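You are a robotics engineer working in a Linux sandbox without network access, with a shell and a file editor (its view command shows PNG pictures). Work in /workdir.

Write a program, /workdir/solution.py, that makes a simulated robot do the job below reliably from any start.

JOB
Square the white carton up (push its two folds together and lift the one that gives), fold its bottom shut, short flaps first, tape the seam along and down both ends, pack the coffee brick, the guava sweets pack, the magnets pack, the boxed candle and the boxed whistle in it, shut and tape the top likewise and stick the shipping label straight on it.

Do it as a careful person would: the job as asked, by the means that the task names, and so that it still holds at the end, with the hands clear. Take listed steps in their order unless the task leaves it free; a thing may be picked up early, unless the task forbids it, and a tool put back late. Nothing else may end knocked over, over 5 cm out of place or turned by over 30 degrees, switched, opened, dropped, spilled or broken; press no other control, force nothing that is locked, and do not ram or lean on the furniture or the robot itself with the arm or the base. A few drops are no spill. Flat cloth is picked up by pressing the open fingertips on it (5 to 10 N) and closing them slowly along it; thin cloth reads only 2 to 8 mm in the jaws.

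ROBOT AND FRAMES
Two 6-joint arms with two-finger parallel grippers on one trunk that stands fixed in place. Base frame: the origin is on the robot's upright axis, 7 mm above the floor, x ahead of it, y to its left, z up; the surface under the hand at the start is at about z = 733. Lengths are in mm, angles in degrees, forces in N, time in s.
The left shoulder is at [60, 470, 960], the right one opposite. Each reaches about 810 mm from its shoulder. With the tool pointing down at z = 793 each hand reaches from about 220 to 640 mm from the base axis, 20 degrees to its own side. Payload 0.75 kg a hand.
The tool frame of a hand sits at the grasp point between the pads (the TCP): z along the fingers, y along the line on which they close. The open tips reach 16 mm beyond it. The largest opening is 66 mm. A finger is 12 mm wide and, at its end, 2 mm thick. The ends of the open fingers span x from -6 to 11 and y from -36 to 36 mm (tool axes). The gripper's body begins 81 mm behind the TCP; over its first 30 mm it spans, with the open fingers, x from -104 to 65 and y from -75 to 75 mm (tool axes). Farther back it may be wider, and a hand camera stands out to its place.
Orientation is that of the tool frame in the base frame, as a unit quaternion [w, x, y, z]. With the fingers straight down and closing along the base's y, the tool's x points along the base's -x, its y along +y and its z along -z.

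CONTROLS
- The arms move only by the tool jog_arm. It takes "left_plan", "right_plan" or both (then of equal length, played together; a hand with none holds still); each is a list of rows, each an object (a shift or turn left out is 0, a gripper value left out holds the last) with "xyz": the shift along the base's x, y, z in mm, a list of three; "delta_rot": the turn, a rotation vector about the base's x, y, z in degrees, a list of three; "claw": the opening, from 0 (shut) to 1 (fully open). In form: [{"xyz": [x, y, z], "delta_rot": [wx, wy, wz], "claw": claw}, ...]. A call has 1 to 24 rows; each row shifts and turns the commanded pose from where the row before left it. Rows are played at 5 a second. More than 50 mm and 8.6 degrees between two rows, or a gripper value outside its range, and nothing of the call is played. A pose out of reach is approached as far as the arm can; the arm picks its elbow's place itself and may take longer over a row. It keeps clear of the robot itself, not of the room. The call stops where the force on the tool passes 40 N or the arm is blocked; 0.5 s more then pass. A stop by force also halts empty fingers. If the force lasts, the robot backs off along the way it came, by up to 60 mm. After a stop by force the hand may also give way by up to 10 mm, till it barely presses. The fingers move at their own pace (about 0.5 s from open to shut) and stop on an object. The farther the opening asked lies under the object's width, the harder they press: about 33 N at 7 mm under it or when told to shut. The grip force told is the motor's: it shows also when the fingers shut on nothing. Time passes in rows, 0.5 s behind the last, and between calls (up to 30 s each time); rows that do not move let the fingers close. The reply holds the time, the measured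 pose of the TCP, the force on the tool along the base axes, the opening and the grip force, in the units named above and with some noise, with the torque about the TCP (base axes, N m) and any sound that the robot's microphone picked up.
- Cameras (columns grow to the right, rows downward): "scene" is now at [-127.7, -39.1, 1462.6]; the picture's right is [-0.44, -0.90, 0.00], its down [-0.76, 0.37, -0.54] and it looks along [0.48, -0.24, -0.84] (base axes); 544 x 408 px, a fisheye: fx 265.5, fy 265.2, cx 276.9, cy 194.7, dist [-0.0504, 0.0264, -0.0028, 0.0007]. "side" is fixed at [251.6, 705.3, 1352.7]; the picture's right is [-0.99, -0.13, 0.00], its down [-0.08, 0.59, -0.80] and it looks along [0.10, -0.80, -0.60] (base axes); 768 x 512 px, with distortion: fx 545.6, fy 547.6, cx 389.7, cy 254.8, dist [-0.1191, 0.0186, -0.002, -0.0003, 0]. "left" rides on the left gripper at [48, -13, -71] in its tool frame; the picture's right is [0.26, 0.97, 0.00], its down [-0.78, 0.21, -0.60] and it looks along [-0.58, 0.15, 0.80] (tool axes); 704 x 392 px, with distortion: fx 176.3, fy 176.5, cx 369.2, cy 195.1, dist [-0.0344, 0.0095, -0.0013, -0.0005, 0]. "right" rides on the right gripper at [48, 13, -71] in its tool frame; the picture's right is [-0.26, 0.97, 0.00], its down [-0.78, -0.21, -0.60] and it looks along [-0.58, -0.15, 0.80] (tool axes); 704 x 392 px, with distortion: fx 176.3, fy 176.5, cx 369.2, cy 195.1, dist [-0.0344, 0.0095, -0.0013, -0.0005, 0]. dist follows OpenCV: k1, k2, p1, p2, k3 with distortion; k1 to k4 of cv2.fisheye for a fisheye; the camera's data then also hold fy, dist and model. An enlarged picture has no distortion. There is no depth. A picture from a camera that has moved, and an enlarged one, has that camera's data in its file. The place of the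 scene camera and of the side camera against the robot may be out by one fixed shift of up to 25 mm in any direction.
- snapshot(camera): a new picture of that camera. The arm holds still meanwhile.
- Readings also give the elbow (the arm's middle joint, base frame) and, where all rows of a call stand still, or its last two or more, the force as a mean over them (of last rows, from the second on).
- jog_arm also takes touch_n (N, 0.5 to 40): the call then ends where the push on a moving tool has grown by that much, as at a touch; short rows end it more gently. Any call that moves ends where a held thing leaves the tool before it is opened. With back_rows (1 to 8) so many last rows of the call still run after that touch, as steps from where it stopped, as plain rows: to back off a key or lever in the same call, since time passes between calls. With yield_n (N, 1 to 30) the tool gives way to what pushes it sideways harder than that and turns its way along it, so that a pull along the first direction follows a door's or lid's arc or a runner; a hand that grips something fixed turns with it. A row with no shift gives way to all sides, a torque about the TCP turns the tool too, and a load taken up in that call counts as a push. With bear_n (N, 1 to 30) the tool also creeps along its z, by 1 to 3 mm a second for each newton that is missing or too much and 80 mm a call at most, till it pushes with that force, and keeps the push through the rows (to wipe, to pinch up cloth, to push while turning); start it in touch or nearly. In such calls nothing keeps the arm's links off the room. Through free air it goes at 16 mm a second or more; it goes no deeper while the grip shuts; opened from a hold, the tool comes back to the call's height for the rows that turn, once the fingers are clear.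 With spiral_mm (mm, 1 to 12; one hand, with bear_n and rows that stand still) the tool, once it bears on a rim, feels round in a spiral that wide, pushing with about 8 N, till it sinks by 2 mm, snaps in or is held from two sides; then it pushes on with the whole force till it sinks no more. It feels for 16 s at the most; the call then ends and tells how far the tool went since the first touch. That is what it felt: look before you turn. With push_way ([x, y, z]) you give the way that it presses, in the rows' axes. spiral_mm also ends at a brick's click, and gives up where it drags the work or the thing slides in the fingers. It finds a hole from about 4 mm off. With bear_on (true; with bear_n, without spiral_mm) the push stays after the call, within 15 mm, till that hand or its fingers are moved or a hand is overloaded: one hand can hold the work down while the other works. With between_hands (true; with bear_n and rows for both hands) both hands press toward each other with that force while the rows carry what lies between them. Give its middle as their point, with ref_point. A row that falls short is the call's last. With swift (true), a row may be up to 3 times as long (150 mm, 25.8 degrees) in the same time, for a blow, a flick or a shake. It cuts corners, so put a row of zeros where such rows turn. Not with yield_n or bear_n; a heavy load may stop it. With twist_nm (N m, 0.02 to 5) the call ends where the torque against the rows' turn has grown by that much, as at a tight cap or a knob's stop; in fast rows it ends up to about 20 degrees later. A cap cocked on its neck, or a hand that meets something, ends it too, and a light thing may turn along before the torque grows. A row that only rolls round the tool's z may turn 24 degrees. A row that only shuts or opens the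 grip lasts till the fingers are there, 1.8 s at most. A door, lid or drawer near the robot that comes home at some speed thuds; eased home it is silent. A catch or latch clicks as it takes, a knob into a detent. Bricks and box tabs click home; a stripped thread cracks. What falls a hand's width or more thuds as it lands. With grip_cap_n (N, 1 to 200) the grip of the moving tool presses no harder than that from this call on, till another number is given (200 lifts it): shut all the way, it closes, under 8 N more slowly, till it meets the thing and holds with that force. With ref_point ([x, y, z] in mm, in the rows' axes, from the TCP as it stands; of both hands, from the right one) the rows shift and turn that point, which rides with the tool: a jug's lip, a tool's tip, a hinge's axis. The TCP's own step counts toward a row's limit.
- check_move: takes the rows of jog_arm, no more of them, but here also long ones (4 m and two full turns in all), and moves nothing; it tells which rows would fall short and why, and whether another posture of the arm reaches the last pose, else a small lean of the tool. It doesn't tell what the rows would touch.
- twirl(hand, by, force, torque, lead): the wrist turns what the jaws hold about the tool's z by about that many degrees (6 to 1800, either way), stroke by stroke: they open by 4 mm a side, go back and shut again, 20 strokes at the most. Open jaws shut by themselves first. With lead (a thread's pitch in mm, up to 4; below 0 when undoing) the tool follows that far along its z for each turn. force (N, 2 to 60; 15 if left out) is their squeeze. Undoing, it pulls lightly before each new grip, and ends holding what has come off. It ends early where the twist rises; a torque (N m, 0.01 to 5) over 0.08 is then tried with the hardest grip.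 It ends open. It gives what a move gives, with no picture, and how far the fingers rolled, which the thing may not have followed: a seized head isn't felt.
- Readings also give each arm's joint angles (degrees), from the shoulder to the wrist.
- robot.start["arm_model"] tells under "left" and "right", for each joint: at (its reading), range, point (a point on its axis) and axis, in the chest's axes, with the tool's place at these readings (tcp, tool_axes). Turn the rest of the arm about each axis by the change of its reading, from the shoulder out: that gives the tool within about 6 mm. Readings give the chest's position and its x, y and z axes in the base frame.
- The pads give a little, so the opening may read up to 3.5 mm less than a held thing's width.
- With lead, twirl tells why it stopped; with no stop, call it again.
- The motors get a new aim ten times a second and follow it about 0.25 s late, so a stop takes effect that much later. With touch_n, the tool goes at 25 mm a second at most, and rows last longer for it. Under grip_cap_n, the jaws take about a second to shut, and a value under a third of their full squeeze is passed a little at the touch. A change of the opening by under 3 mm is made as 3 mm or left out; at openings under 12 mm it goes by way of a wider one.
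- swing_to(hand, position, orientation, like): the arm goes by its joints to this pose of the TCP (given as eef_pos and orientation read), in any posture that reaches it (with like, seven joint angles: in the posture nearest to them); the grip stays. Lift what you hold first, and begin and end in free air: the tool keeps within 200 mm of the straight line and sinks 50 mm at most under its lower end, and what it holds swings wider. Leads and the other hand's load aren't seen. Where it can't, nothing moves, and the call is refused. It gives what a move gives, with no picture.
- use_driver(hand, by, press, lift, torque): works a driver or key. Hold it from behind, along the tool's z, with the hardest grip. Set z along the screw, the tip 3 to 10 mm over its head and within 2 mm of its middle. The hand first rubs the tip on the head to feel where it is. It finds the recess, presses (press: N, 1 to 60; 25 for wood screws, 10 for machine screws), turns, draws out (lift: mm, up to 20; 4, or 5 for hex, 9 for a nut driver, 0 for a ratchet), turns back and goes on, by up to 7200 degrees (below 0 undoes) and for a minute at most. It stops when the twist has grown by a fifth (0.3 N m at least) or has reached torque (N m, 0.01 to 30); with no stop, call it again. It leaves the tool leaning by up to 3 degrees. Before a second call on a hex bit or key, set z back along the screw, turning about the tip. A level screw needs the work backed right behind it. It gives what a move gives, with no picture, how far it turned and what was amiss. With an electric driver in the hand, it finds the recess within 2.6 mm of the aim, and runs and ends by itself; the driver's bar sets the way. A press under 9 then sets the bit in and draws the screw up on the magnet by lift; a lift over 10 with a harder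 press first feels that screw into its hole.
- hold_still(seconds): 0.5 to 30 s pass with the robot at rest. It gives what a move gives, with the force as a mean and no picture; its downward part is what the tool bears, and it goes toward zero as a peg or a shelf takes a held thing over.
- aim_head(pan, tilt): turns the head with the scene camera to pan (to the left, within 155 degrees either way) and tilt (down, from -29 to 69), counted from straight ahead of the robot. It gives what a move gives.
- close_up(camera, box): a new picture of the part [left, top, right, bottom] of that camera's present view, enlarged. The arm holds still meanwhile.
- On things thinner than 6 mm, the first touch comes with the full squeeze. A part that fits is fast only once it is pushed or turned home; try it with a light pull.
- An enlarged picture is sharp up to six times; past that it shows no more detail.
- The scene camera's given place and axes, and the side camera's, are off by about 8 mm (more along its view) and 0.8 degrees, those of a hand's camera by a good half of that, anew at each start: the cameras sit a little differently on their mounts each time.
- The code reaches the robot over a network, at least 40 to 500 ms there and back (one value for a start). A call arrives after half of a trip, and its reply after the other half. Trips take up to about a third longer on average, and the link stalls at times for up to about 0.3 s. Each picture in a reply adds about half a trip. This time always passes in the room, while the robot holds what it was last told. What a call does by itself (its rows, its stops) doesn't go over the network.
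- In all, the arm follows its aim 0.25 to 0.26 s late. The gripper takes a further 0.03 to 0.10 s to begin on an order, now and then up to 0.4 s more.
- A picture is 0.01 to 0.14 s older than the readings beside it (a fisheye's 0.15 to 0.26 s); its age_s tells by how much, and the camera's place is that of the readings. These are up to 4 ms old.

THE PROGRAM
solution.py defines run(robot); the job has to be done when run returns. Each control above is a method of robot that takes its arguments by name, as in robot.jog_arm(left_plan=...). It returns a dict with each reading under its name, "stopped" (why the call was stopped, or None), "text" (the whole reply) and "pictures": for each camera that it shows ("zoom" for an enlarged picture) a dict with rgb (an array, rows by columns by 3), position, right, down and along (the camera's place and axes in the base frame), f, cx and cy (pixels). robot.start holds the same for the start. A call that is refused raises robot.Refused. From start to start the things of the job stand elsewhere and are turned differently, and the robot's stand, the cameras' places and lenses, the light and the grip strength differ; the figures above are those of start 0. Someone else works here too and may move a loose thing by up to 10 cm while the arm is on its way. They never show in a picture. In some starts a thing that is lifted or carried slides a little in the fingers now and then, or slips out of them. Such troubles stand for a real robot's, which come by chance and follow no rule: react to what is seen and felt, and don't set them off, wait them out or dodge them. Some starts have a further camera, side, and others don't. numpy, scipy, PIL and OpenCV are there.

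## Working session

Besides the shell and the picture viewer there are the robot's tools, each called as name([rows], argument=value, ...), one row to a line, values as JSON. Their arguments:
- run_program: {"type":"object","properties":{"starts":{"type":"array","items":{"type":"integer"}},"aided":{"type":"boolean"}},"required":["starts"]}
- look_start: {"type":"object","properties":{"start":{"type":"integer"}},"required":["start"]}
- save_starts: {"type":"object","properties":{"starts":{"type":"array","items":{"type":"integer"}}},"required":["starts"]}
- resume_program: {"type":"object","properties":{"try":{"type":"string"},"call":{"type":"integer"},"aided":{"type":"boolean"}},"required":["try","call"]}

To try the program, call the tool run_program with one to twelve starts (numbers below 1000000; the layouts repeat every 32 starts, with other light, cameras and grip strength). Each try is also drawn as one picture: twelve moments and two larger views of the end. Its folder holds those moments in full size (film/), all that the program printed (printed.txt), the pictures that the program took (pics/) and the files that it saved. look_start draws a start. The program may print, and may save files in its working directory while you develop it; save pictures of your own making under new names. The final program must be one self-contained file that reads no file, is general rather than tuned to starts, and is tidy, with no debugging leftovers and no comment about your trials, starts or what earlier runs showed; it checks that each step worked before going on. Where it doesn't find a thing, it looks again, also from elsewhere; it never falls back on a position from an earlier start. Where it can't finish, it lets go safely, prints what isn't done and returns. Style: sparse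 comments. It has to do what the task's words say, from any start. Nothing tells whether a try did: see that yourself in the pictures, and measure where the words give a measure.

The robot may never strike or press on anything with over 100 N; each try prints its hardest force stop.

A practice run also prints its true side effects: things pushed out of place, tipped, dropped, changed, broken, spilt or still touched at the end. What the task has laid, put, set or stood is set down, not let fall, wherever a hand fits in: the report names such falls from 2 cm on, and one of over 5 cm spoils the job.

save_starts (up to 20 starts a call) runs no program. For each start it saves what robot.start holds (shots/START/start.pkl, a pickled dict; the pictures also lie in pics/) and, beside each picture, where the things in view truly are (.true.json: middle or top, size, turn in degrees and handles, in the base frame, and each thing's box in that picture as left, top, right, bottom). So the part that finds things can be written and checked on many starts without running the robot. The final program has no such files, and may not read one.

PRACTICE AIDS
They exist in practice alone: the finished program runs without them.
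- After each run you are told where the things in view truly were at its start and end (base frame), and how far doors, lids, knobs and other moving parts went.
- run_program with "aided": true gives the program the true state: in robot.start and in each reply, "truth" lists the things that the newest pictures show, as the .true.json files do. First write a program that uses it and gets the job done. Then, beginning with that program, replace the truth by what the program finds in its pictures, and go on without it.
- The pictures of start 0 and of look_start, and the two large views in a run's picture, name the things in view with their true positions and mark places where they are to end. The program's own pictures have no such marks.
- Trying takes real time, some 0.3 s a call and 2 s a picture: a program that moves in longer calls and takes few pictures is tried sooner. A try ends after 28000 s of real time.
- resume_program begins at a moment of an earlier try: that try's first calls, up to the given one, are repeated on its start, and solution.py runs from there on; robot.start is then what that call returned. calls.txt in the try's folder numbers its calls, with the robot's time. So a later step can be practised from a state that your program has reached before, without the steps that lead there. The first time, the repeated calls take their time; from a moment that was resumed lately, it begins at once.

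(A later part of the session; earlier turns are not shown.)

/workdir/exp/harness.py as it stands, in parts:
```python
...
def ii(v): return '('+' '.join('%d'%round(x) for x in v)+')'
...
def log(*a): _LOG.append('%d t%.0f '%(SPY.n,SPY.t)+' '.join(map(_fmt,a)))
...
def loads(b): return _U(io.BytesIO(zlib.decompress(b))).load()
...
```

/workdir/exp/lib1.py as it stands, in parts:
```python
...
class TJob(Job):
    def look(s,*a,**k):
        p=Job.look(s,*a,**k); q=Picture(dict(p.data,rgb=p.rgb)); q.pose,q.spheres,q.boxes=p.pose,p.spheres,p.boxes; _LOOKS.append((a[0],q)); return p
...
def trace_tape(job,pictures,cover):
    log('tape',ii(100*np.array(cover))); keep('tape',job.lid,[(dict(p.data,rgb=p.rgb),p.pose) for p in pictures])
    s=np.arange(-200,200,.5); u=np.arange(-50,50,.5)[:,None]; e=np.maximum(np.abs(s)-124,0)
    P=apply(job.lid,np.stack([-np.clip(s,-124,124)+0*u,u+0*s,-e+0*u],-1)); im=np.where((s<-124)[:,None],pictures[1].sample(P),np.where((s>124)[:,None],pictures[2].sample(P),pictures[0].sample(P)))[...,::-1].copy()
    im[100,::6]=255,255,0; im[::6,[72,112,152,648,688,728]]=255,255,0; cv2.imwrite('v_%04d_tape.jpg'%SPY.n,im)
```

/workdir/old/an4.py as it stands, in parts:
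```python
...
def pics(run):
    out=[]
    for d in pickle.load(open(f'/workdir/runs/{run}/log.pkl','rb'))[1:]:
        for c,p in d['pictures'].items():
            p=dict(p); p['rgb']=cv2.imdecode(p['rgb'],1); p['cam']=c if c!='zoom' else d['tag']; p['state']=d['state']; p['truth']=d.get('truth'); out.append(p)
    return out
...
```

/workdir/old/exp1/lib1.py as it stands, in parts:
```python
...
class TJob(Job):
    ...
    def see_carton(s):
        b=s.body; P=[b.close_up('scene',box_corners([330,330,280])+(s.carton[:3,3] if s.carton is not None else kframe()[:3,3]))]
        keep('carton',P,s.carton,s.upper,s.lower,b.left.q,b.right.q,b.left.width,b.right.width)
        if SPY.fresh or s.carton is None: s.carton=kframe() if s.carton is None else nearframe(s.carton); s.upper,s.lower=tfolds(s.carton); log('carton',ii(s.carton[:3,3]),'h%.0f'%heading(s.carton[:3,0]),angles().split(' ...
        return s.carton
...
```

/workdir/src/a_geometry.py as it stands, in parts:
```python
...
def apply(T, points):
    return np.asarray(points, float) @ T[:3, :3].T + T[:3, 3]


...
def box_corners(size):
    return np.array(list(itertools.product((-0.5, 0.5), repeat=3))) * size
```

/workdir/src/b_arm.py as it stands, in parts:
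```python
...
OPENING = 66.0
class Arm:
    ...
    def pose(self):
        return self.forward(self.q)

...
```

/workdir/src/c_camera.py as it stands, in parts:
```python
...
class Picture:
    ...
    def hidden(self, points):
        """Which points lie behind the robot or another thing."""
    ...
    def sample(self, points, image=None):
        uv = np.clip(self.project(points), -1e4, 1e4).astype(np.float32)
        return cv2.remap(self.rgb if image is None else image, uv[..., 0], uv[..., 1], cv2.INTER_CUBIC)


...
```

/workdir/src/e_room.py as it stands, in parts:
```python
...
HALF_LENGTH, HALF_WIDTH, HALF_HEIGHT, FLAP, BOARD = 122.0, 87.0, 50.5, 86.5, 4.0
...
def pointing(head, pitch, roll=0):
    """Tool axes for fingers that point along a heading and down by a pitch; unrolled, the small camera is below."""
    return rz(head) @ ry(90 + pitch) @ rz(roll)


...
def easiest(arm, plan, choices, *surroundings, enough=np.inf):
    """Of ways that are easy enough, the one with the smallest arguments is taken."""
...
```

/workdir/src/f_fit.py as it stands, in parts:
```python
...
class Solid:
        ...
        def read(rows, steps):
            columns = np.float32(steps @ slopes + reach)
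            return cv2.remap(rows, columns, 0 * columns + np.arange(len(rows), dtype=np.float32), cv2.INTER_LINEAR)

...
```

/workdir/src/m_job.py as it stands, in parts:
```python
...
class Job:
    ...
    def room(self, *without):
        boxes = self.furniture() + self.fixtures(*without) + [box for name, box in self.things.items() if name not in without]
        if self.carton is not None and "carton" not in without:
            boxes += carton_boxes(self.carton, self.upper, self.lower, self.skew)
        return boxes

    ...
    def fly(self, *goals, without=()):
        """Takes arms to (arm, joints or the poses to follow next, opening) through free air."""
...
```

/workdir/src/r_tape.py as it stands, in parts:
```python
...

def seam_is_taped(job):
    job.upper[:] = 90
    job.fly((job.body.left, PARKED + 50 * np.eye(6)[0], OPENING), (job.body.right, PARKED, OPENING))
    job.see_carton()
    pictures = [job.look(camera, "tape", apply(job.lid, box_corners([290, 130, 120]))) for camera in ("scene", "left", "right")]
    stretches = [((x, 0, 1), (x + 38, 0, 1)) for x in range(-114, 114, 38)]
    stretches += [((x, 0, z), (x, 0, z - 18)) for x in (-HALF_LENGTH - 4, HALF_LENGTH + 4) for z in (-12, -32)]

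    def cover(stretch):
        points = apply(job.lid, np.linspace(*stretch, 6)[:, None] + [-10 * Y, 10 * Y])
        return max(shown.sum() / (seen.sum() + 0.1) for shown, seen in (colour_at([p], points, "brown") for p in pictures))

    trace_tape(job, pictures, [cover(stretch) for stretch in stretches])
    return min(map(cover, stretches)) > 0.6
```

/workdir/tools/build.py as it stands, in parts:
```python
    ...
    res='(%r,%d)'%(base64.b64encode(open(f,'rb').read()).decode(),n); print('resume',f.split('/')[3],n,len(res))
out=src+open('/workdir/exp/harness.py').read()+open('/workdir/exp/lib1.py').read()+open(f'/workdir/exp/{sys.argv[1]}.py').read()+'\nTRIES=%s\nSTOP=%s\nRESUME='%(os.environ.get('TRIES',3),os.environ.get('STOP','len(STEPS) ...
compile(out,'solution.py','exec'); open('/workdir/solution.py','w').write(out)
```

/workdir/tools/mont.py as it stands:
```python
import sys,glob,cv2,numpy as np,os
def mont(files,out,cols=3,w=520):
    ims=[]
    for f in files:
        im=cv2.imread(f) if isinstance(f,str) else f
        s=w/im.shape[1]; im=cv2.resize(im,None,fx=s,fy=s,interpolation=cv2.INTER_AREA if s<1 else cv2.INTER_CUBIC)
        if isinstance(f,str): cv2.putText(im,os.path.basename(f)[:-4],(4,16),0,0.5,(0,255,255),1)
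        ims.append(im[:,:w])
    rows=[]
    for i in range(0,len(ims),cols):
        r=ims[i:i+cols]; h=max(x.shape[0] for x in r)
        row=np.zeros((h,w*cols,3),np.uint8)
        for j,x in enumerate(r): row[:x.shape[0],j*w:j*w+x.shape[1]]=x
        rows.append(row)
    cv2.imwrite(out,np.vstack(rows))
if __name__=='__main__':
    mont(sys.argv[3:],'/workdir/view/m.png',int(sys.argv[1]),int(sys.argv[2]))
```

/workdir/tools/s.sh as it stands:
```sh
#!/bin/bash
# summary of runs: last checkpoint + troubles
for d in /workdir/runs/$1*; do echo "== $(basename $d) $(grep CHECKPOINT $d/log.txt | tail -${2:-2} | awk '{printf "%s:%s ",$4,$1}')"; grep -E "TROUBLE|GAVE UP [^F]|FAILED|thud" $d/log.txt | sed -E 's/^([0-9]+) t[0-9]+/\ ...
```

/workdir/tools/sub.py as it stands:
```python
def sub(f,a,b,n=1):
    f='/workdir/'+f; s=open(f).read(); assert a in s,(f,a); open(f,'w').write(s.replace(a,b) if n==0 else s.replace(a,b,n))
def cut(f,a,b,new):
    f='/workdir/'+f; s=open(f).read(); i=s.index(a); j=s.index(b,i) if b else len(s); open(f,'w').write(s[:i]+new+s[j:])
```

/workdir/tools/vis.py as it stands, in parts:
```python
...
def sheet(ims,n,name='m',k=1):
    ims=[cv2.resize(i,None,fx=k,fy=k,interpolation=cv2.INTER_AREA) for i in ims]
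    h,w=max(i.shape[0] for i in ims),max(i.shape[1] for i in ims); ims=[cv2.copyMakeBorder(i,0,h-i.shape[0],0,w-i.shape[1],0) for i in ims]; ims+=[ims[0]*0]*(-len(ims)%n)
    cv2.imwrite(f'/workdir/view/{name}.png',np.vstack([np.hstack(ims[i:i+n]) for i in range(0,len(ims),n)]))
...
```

View /workdir/view/m.png

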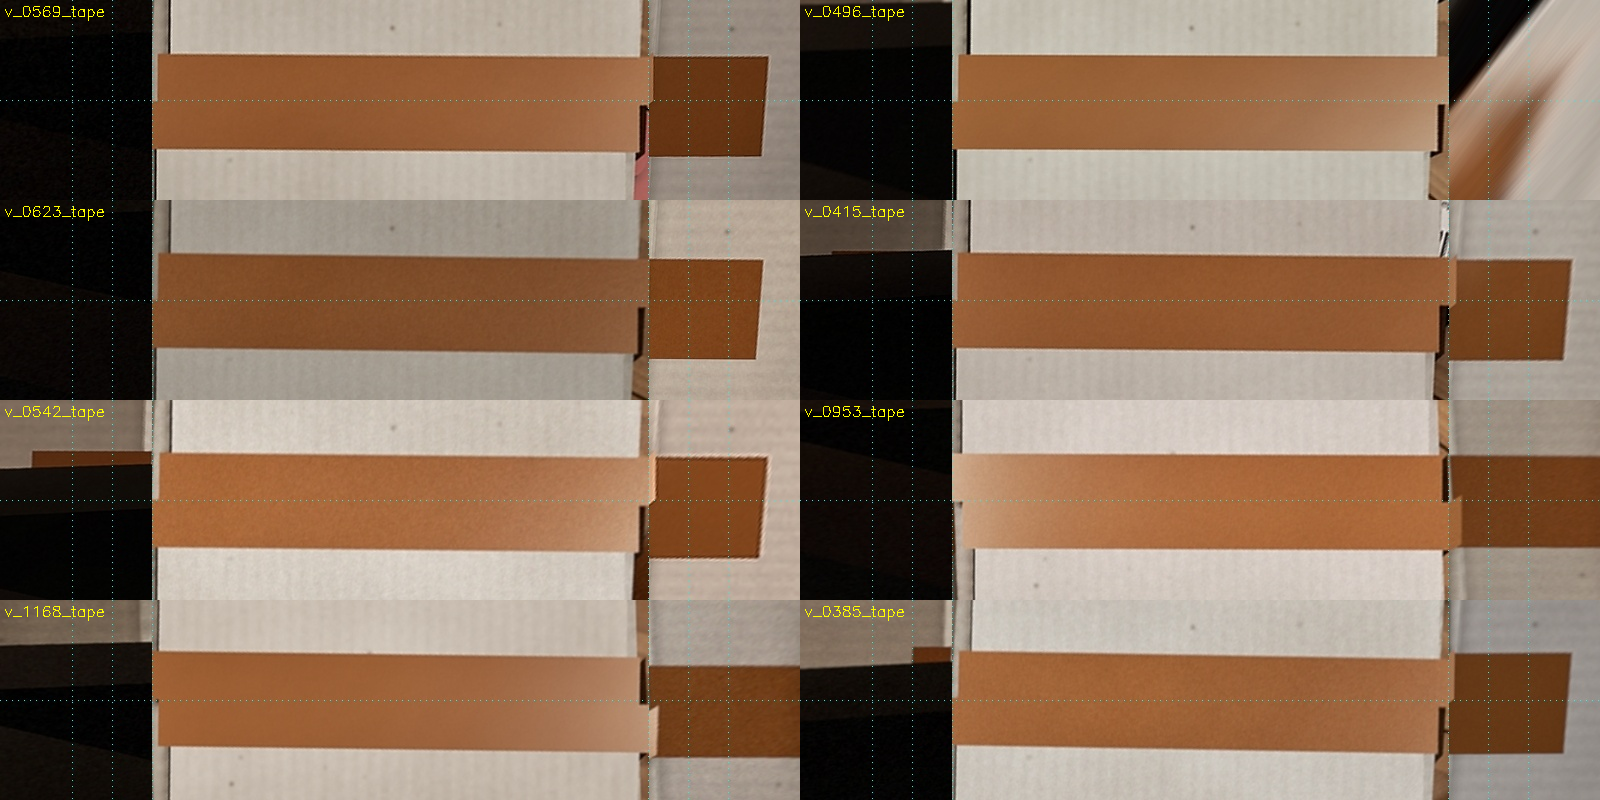

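```bash
cd /workdir && grep -n "def colour_at" -B1 -A14 src/f_fit.py; grep -n "HUES" -A3 src/f_fit.py | head -8; cat > /tmp/t.py <<'E'
exec(open('/workdir/tools/vis.py').read())
ims=[]
for f in sorted(glob.glob('/workdir/runs/09[01]*/kp_*_tape.pkl')):
    (lid,P),_=loads(open(f,'rb').read()); pics=[]
    for d,T in P: p=Picture(d); p.pose=T; pics.append(p)
    st=[((x,0,1),(x+38,0,1)) for x in range(-114,114,38)]+[((x,0,z),(x,0,z-18)) for x in(-126,126) for z in(-12,-32)]
    def w(p,s,ys):
        c=np.float32(p.sample(apply(lid,np.linspace(*s,6)[:,None]+np.outer(ys,Y)))); return np.median((c[...,0]-c[...,2])/(c[...,0]+c[...,2]+1))*100
    a=[w(pics[0],s,(-10,10))-w(pics[0],s,(-42,42)) for s in st]; n=[w(pics[0],s,(35,50))-w(pics[0],s,(-42,70)) for s in st]
    print(f[14:17],f[23:25],f[29:33],'top %.0f'%min(a[:6]),'left wall',ii(a[8:]),'null %.0f'%max(np.abs(n[:6]+n[8:])),end=' | ')
    if f[14:17]=='091' and len(ims)<1 and '35' in f: ims=[p.rgb[...,::-1] for p in pics]
sheet(ims,3,k=.6)
E
python3 /tmp/t.py
```

```text
135-
136:def colour_at(pictures, points, colour):
137-    """For a grid of points, in how many pictures each has this colour, and in how many it is in view."""
138-    sights = [p.sample(points, np.dstack([likeness(p.balanced, colour), np.ones(p.rgb.shape[:2], np.float32)]))
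139-              * ~p.hidden(points)[..., None] for p in pictures]
140-    return np.moveaxis(np.sum(sights, 0), 2, 0)
141-
142-
143-def candidates(pictures, plan, outlines, turns, count=1, allowed=True, share=0.08):
144-    """The poses on a plan at which the outlines best cover their colours, and little around them does."""
145-    half = int(max(norm(outline, axis=1).max() for outline in outlines.values()) / plan.cell) + 6
146-    scores = np.zeros((len(turns), *plan.points.shape[:2]), np.float32)
147-    for colour, outline in outlines.items():
148-        shown, seen = colour_at(pictures, plan.points, colour)
149-        signs = np.float32((shown * allowed - share * seen) / np.maximum(seen, 1))
150-        for score, turn in zip(scores, turns):
4:HUES = {"red": (3.5, 8, 0.4), "pink": (335, 19, 0.28), "blue": (212, 25, 0.3), "green": (135, 40, 0.3), "yellow": (52, 14, 0.42),
5-        "wood": (28, 9, 0.28), "tape": (25, 9, 0.68), "brown": (26, 16, 0.4)}
6-
7-
--
15:    if colour in HUES:
16:        hue, within, least = HUES[colour]
17-        h = h + 30 * (s - 0.55) * (colour == "yellow")  # in shade only its saturation tells yellow from wood
090 32 0403 top 39 left wall (29 20) null 0 | 090 39 0332 top 40 left wall (12 13) null 1 | 090 39 0430 top 40 left wall (11 13) null 2 | 090 41 0412 top 21 left wall (47 39) null 0 | 090 41 0538 top 23 left wall (51 49) null 1 | 090 42 0375 top 37 left wall (18 20) null 1 | 090 46 0320 top 8 left wall (26 20) null 1 | 090 46 0422 top 8 left wall (28 20) null 0 | 090 46 0557 top 7 left wall (36 21) null 0 | 090 48 0316 top 41 left wall (10 10) null 1 | 090 48 0416 top 41 left wall (8 9) null 0 | 090 48 0520 top 41 left wall (9 9) null 1 | 091 34 0290 top 41 left wall (10 10) null 1 | 091 34 0611 top 40 left wall (20 28) null 0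 | 091 35 0250 top 33 left wall (11 13) null 2 | 091 35 0356 top 34 left wall (10 13) null 2 | 091 35 0464 top 33 left wall (10 12) null 1 | 091 35 0569 top 33 left wall (11 11) null 1 | 091 37 0260 top 15 left wall (16 17) null 2 | 091 37 0369 top 19 left wall (24 24) null 0 | 091 37 0496 top 24 left wall (34 32) null 0 | 091 44 0349 top 26 left wall (43 46) null 1 | 091 44 0479 top 27 left wall (42 47) null 1 | 091 44 0855 top 24 left wall (47 44) null 2 | 091 44 0953 top 25 left wall (47 45) null 1 | 091 45 0284 top 39 left wall (11 12) null 1 | 091 45 0398 top 38 left wall (10 11) null 1 | 091 45 0512 top 39 left wall (9 10) null 2 | 091 45 0623 top 38 left wall (10 12) null 1 | 091 49 0283 top 42 left wall (7 4) null 2 | 091 49 0415 top 43 left wall (6 7) null 3 | 091 52 0232 top 23 left wall (15 15) null 1 | 091 52 0340 top 22 left wall (15 15) null 1 | 091 52 0438 top 22 left wall (15 15) null 2 | 091 52 0546 top 22 left wall (17 16) null 1 | 091 52 0856 top 24 left wall (29 35) null 1 | 091 52 0957 top 24 left wall (27 34) null 1 | 091 52 1062 top 24 left wall (28 34) null 1 | 091 52 1168 top 23 left wall (26 34) null 1 | 091 53 0275 top 39 left wall (2 0) null 1 | 091 53 0385 top 38 left wall (3 1) null 1 | 091 57 0230 top 27 left wall (10 12) null 1 | 091 57 0331 top 28 left wall (11 11) null 1 | 091 57 0438 top 27 left wall (12 11) null 1 | 091 57 0542 top 26 left wall (12 11) null 1 | 
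```

View /workdir/view/m.png

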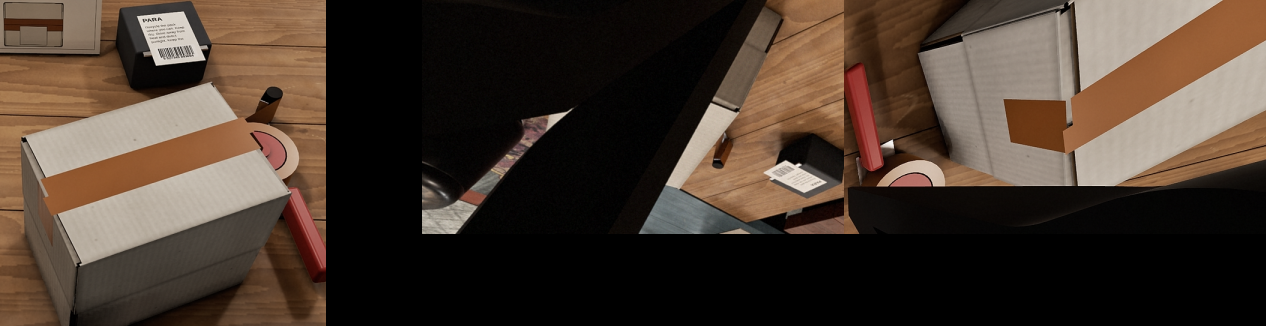

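```bash
cd /workdir && python3 - <<'E'
exec(open('tools/sub.py').read())
cut('src/r_tape.py','def seam_is_taped',None,'''def seam_is_taped(job):
    """Even where it glares, tape is browner than the board beside it."""
    def facing(arm, roll):
        return [job.lid @ pose([230 * arm.side, 0, 80], pointing(90 + 90 * arm.side, 50, roll))]

    job.upper[:] = 90
    job.fly(*[(a, easiest(a, partial(facing, a), [(0, 90, 180, -90)], job.room(), OPENING)[1], OPENING) for a in job.body.arms])
    job.see_carton()
    pictures = [job.look(camera, "tape", apply(job.lid, box_corners([290, 130, 120]))) for camera in ("scene", "left", "right")]
    stretches = [((x, 0, 1), (x + 38, 0, 1)) for x in range(-114, 114, 38)]
    stretches += [((x, 0, z), (x, 0, z - 18)) for x in (-HALF_LENGTH - 4, HALF_LENGTH + 4) for z in (-12, -32)]

    def contrast(picture, stretch):
        points = apply(job.lid, np.linspace(*stretch, 6)[:, None] + np.outer([-10, 10, -44, 44], Y))
        red, _, blue = np.float32(picture.sample(points)).T
        brown = np.median((red - blue) / (red + blue + 20), 1)
        return (brown[:2].mean() - brown[2:].mean()) * (picture.hidden(points).mean() < 0.3)

    trace_tape(job, pictures, [[contrast(picture, stretch) for stretch in stretches] for picture in pictures])
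    return all(max(contrast(picture, stretch) for picture in pictures) > 0.06 for stretch in stretches)
''')
sub('exp/lib1.py',"log('tape',ii(100*np.array(cover)))","log('tape',*map(ii,100*np.array(cover)))")
sub('tools/s.sh','$d/log.txt | sed -E','$d/log.txt | grep -vE "${X:-^$}" | sed -E')
E
X="does not cover" N=9 W=170 tools/s.sh 091 1
```

```text
== 091_start33 fold1:170 
53 stopped in row 14 (left hand): the held thing left the tool make_room>move_aside>put>fly>travel:819
213 TEXT ['heard: thud', 'stopped in row 12 (right hand): the held thing left the tool']
213 stopped in row 12 (right hand): the held thing left the tool tape_seam>lay_tape>roll>line:379
247 see_gun 0/91! 0/158! 50/148! 18/150! 0/89! 0/254! 79/310! 0/150! 0/164! FAILED
271 see_gun 0/88! 0/160! 45/149! 16/150! 0/91! 0/240! 85/309! 0/149! 0/181! FAILED
271 the tape gun is not to be seen tape_seam>pick_gun>see_gun:1324
294 see_gun 0/90! 67/150! 52/149! 18/150! 0/90! 0/251! 81/310! 7/47! 0/181! FAILED
318 see_gun 0/90! 0/157! 50/148! 18/150! 0/91! 0/249! 7/48! 81/310! 0/179! FAILED
318 the tape gun is not to be seen tape_seam>pick_gun>see_gun:1324
== 091_start34 tidy:673 
335 see_thing 0/78! FAILED
335 the guava sweets pack is not to be seen fill>pack_one>pick>see_thing:1347
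== 091_start35 fold1:159 
== 091_start37 fold1:164 
429 see_carton 52/102! FAILED
429 the carton is not to be seen tape_seam>lay_tape>press_seam>see_carton:1315
== 091_start44 fold2:726 
382 see_thing 10/13! 9/10! 0/35! 0/14! 9/11! 12/37! 0/0! 0/26! 19/24! FAILED
575 the boxed whistle is not in the fingers fill>pack_one>pick:2106
771 a flap stands open beside the hand tape_seam>lay_tape>press_seam:1921
789 a flap stands open beside the hand tape_seam>lay_tape>press_seam:1921
== 091_start45 fold1:190 
== 091_start49 fold1:160 
166 stopped in row 2 (right hand): the force on the tool passed its limit at 44 N  tape_seam>pick_gun>settle:367
303 stopped in row 2 (right hand): the force on the tool passed its limit at 49 N  tape_seam>pick_gun>settle:367
== 091_start52 fold2:764 
561 see_carton 68/115! FAILED
561 the carton is not to be seen turn_over>carry>see_carton:1315
== 091_start53 fold1:181 
134 the long flaps spring open too far shut_flaps>fold_flaps:1797
444 a flap stands open beside the hand tape_seam>lay_tape>press_seam:1921
486 the right arm does not reach tape_seam>lay_tape>roll>line>stroke>__init__:276
== 091_start57 fold1:136 
```

```bash
cd /workdir && cat > tools/g.py <<'E'
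# g.py run from to [name]: truth of a thing + hand per call
import pickle,sys
r,lo,hi=sys.argv[1],int(sys.argv[2]),int(sys.argv[3]); nm=(sys.argv+['gun'])[4]
for n,k,d,kw in pickle.load(open(f'/workdir/runs/{r}/trace.pkl','rb')):
    if lo<=n<=hi and 'left_eef_pos' in d:
        print(n,k[:4],'t%.0f'%d['time_s'],*['%s%d %s w%s F%s'%(a[0],len(kw[a+'_plan']),[round(x) for x in d[a+'_eef_pos']],d[a+'_gripper_width'],[round(x) for x in d[a+'_force']]) for a in('left','right') if a+'_plan' in kw],*[([round(x) for x in t['centre']],t['yaw'],t['tilt']) for t in d.get('truth') or [] if nm in t['name']][:1],(d.get('stopped') or '')[8:18])
E
python3 tools/g.py 091_start33 195 214; python3 tools/g.py 091_start33 51 54 magn; python3 tools/mont.py 3 520 runs/091_start33/o_0247_2.jpg runs/091_start33/film/11*.png
```

```text
195 jog_ t441 r2 [279, 108, 1146] w41.7 F[-4, -7, 0] ([304, 89, 1066], 75.0, 92) 
196 jog_ t443 r3 [282, 108, 1146] w27.8 F[-3, -7, -1] ([302, 87, 1066], 77.0, 92) 
197 jog_ t444 r3 [282, 108, 1138] w27.9 F[2, 3, 4] ([302, 87, 1065], 75.0, 92) 
198 jog_ t446 r3 [285, 108, 1137] w15.4 F[4, 2, 4] ([298, 84, 1065], 74.0, 92) 
199 jog_ t448 l4 [294, 87, 1172] w65.5 F[0, 0, 1] r4 [282, 108, 1136] w15.4 F[2, 2, -6] ([296, 84, 1064], 55.0, 91) 
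200 jog_ t450 l5 [278, 164, 1185] w65.5 F[4, -4, 2] ([296, 84, 1064], 55.0, 91) 
201 jog_ t456 r24 [424, -174, 1268] w15.4 F[7, 3, -2] ([414, -196, 1197], 115.0, 94) 
202 jog_ t460 r15 [433, -430, 1212] w15.4 F[5, -1, -2] ([399, -429, 1146], 100.0, 90) 
203 jog_ t466 l24 [318, -85, 1060] w65.5 F[-6, 9, -3] ([399, -429, 1146], 100.0, 90) 
204 jog_ t468 l4 [322, -102, 1046] w65.5 F[-5, 10, -4] ([399, -430, 1146], 100.0, 90) 
206 jog_ t470 l2 [320, -104, 1028] w65.5 F[5, -11, 3] ([399, -430, 1146], 100.0, 90) 
207 jog_ t471 l2 [320, -104, 1026] w65.5 F[6, -12, 3] ([399, -430, 1146], 100.0, 90) 
208 jog_ t472 l2 [320, -104, 1028] w65.5 F[5, -9, 2] ([399, -430, 1146], 100.0, 90) 
209 jog_ t474 l2 [320, -104, 1029] w65.5 F[3, -4, -1] ([399, -430, 1146], 100.0, 90) 
210 jog_ t476 l8 [320, -104, 978] w65.5 F[3, -5, 6] ([399, -430, 1146], 100.0, 90) 
211 jog_ t478 l6 [320, -101, 952] w64.7 F[3, -8, 18] ([399, -430, 1146], 100.0, 90) 
213 jog_ t484 r12 [447, -417, 1067] w0.0 F[1, -1, 0] in row 12 
214 hold t485 
51 jog_ t115 l3 [519, 162, 764] w49.0 F[0, 1, 1] ([521, 163, 755], 177.0, 0) 
52 jog_ t117 l6 [518, 162, 829] w49.0 F[0, 0, -4] ([520, 163, 820], 177.0, 0) 
53 jog_ t122 l24 [467, 323, 849] w28.3 F[-1, 1, -1] ([483, 293, 773], -106.0, 30) in row 14 
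54 hold t124 ([483, 293, 773], -106.0, 30) 
```

View /workdir/view/m.png

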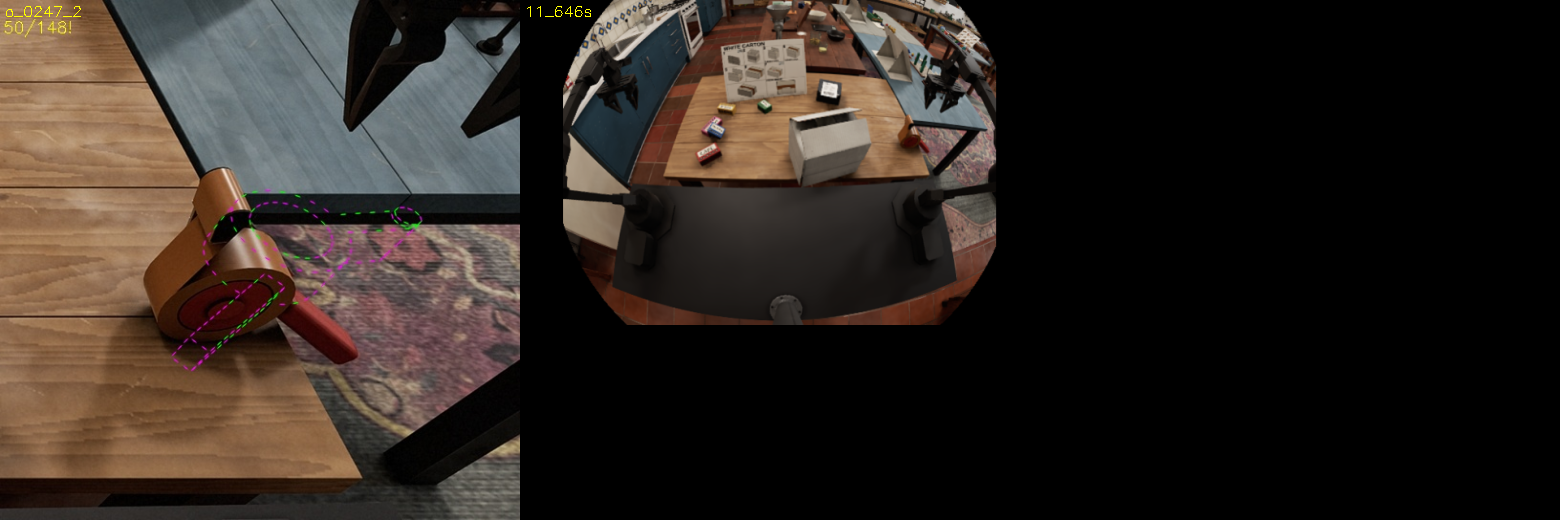

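```bash
cd /workdir; sed -n 24,134p src/f_fit.py
```

```text
            "black": ramp(0.75 - v - 0.7 * s, 0.25)}[colour]


class Solid:
    """A prism over a convex outline, with its edges cut into short pieces."""

    def __init__(self, outline, low, high, colour, piece=16.0):
        outline = np.float32(outline)
        outline = np.c_[cv2.convexHull(outline)[:, 0], np.zeros(len(cv2.convexHull(outline)))]
        following = np.roll(outline, -1, 0)
        outward = np.cross(following - outline, Z)
        outward /= norm(outward, axis=1)[:, None]
        self.colour = colour
        self.normals, self.levels = np.r_[outward, [Z, -Z]], np.r_[(outward * outline).sum(1), high, -low]
        edges = [(a + z * Z, b + z * Z) for z in (low, high) for a, b in zip(outline, following)]
        edges += [(a + low * Z, a + high * Z) for a in outline]
        cuts = [np.linspace(a, b, int(np.ceil(norm(b - a) / piece)) + 1) for a, b in edges if norm(b - a) > 5]
        self.pieces = np.concatenate([np.stack([c[:-1], c[1:]], 1) for c in cuts])

    def hit(self, T, eye, rays):
        """How far along each ray it is met, and on which face."""
        slopes = rays @ (T[:3, :3] @ self.normals.T) + 1e-9
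        t = (self.levels - self.normals @ apply(inv(T), eye)) / slopes
        entering = np.where(slopes < 0, t, -np.inf)
        first = entering.max(-1)
        return np.where((first > 0) & (first <= np.where(slopes > 0, t, np.inf).min(-1)), first, 9.0), entering.argmax(-1)


def block(size, colour, middle=(0, 0, 0), piece=16.0):
    corners = box_corners(size) + middle
    return Solid(corners[::2, :2], corners[0, 2], corners[1, 2], colour, piece)


def circle(x, y, radius, corners=24):
    return np.array([(x + radius * cos(a), y + radius * sin(a)) for a in np.arange(corners) * 360 / corners])


def edge_evidence(picture, solids, poses, reach):
    """The pieces of edge in view (solid, place on it, normal in the picture), and how well each shows at each offset."""
    owner = np.concatenate([[k] * len(s.pieces) for k, s in enumerate(solids)])
    local = np.concatenate([s.pieces for s in solids])
    ends = np.concatenate([apply(T, s.pieces) for s, T in zip(solids, poses)])
    rays = ends.mean(1) - picture.eye
    uv = picture.project(ends)
    keep = (norm(uv[:, 1] - uv[:, 0], axis=1) > 3) & np.all((uv > 4) & (uv < vec(*picture.rgb.shape[1::-1]) - 5), (1, 2))
    keep &= ~picture.hidden(ends.mean(1))
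    for s, T in zip(solids, poses):
        keep[keep] = s.hit(T, picture.eye, rays[keep])[0] > 1 - 1.5 / norm(rays[keep], axis=1)
    owner, local, ends, rays, uv = [a[keep] for a in (owner, local, ends, rays, uv)]
    across = np.cross(ends[:, 1] - ends[:, 0], rays)
    across *= 0.8 / norm(across, axis=1)[:, None]
    depth, face = np.swapaxes([s.hit(T, picture.eye, np.stack([rays - across, rays + across])) for s, T in zip(solids, poses)], 0, 1)
    front = depth.argmin(0)
    faces = np.concatenate([s.normals @ T[:3, :3].T for s, T in zip(solids, poses)])
    facing = faces[np.cumsum([0] + [len(s.normals) for s in solids])[front] + np.take_along_axis(face, front[None], 0)[0].astype(int)]
    depth = depth.min(0)
    colours = np.where(depth < 9, np.array([s.colour for s in solids])[front], "")
    step = ((depth[0, :, None] * (rays - across) - depth[1, :, None] * (rays + across)) * facing[0]).sum(1)
    keep = (colours[0] != colours[1]) | ((facing[0] * facing[1]).sum(1) < 0.85) | (np.abs(step) > 2.5)
    if not keep.any():
        return None
    normal = (uv[:, 1] - uv[:, 0])[:, ::-1] * [1, -1]
    normal *= (np.sign((normal * (picture.project(ends[:, 0] + across) - uv[:, 0])).sum(1)) / norm(normal, axis=1))[:, None]
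    along = np.linspace(uv[keep, 0], uv[keep, 1], 7)[1:-1, :, None] + normal[keep, None] * np.arange(-reach - 5, reach + 6)[:, None]
    strips = np.mean([cv2.remap(picture.balanced, np.float32(a), None, cv2.INTER_LINEAR, borderMode=cv2.BORDER_REPLICATE) for a in along], 0)
    light = np.log(strips + 0.15)
    contrast = norm(light[:, 6:-4] - light[:, 4:-6], axis=2)
    evidence = contrast / (contrast + 0.25)
    for colour in set(colours.ravel()) - {""}:
        sums = np.cumsum(likeness(strips, colour), 1)
        rise = (sums[:, 9:-1] - sums[:, 5:-5] - sums[:, 4:-6] + sums[:, :-10]) / 4
        evidence += 0.7 * np.maximum(rise * (1.0 * (colours[1, keep] == colour) - (colours[0, keep] == colour))[:, None], -0.2)
    return owner[keep], local[keep].mean(1), normal[keep], np.float32(evidence)


def fit(pictures, solids, model, spread, start=None):
    """The values, near 0 by their spread, for which model() poses the solids as the pictures show them.

    Returns them with the number of pieces of edge that bear them out, and the number in view."""
    random = np.random.default_rng(0)
    spread = vec(*spread)
    x, found = np.zeros(len(spread)) if start is None else start / spread, np.zeros(0)
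    for width, reach, smooth in ((1, 60, 2.5), (0.4, 24, 1.5), (0.12, 8, 0.7)):
        poses = np.array([model(spread * (x + d)) for d in np.r_[[0 * x], 0.01 * np.eye(len(x))]])
        slopes, rows = [], []
        for picture in pictures:
            seen = edge_evidence(picture, solids, poses[0], reach)
            if seen:
                owner, local, normal, evidence = seen
                uv = picture.project(np.einsum("knij,nj->kni", poses[:, owner, :3], np.c_[local, np.ones(len(local))]))
                slopes.append(((uv[1:] - uv[0]) * normal).sum(2) / 0.01)
                rows.append(evidence)
        if not rows:
            return spread * x, 0, 0
        slopes, rows = np.hstack(slopes), np.vstack(rows)

        def read(rows, steps):
            columns = np.float32(steps @ slopes + reach)
            return cv2.remap(rows, columns, 0 * columns + np.arange(len(rows), dtype=np.float32), cv2.INTER_LINEAR)

        best, steps = 0 * x, width * random.normal(size=(1500, len(x)))
        for k in range(9):
            scores = read(cv2.GaussianBlur(rows, (31, 1), smooth * max(2 - k / 3, 1)), steps).sum(1) - 0.5 * ((x + steps) ** 2).sum(1)
            elite = steps[np.argsort(-scores)[:40]]
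            best, (a, b, c) = elite[0], elite[random.integers(40, size=(3, 400))]
            steps = np.r_[elite, [0 * x], a + (0.6 * (b - c) + 0.03 * width * random.normal(size=a.shape)) * (random.random(a.shape) < 0.8)]
        x, found = x + best, read(cv2.dilate(rows, np.ones((1, 3))), best[None])[0]
    inner = [(0.8 * s.pieces + 0.2 * s.pieces.mean((0, 1)), T) for s, T in zip(solids, model(spread * x)) if s.colour == solids[0].colour]
    shown, seen = colour_at(pictures, np.concatenate([apply(T, points) for points, T in inner]), solids[0].colour)
    return spread * x, int((found > 0.55).sum() * (shown.sum() >= 0.2 * seen.sum())), len(found)
```

```bash
cd /workdir && wc -l src/*.py exp/*.py tools/* 2>/dev/null | tail -80
```

```text
   129 src/a_geometry.py
   280 src/b_arm.py
    82 src/c_camera.py
   156 src/d_calib.py
   214 src/e_room.py
   160 src/f_fit.py
   119 src/g_sight.py
    49 src/l_places.py
   208 src/m_job.py
   108 src/n_square.py
   161 src/o_carry.py
   109 src/p_flaps.py
   223 src/r_tape.py
   220 src/s_pack.py
    97 src/t_label.py
   111 src/u_main.py
     6 exp/full.py
    97 exp/harness.py
    80 exp/lib1.py
    12 exp/probe.py
     8 tools/build.py
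    38 tools/cal.py
     2 tools/d.sh
     8 tools/dry.py
    25 tools/dryall.py
    26 tools/fake.py
    18 tools/fmap.py
     6 tools/g.py
    11 tools/kp.py
     3 tools/l.sh
     4 tools/last.sh
    15 tools/lay.py
    17 tools/layouts.py
    51 tools/load.py
    14 tools/mkjobs.py
    17 tools/mont.py
     5 tools/multi.sh
     3 tools/s.sh
     4 tools/sub.py
     5 tools/tr.py
     7 tools/truth.py
    24 tools/vis.py
    25 tools/wmap.py
  2957 total
```

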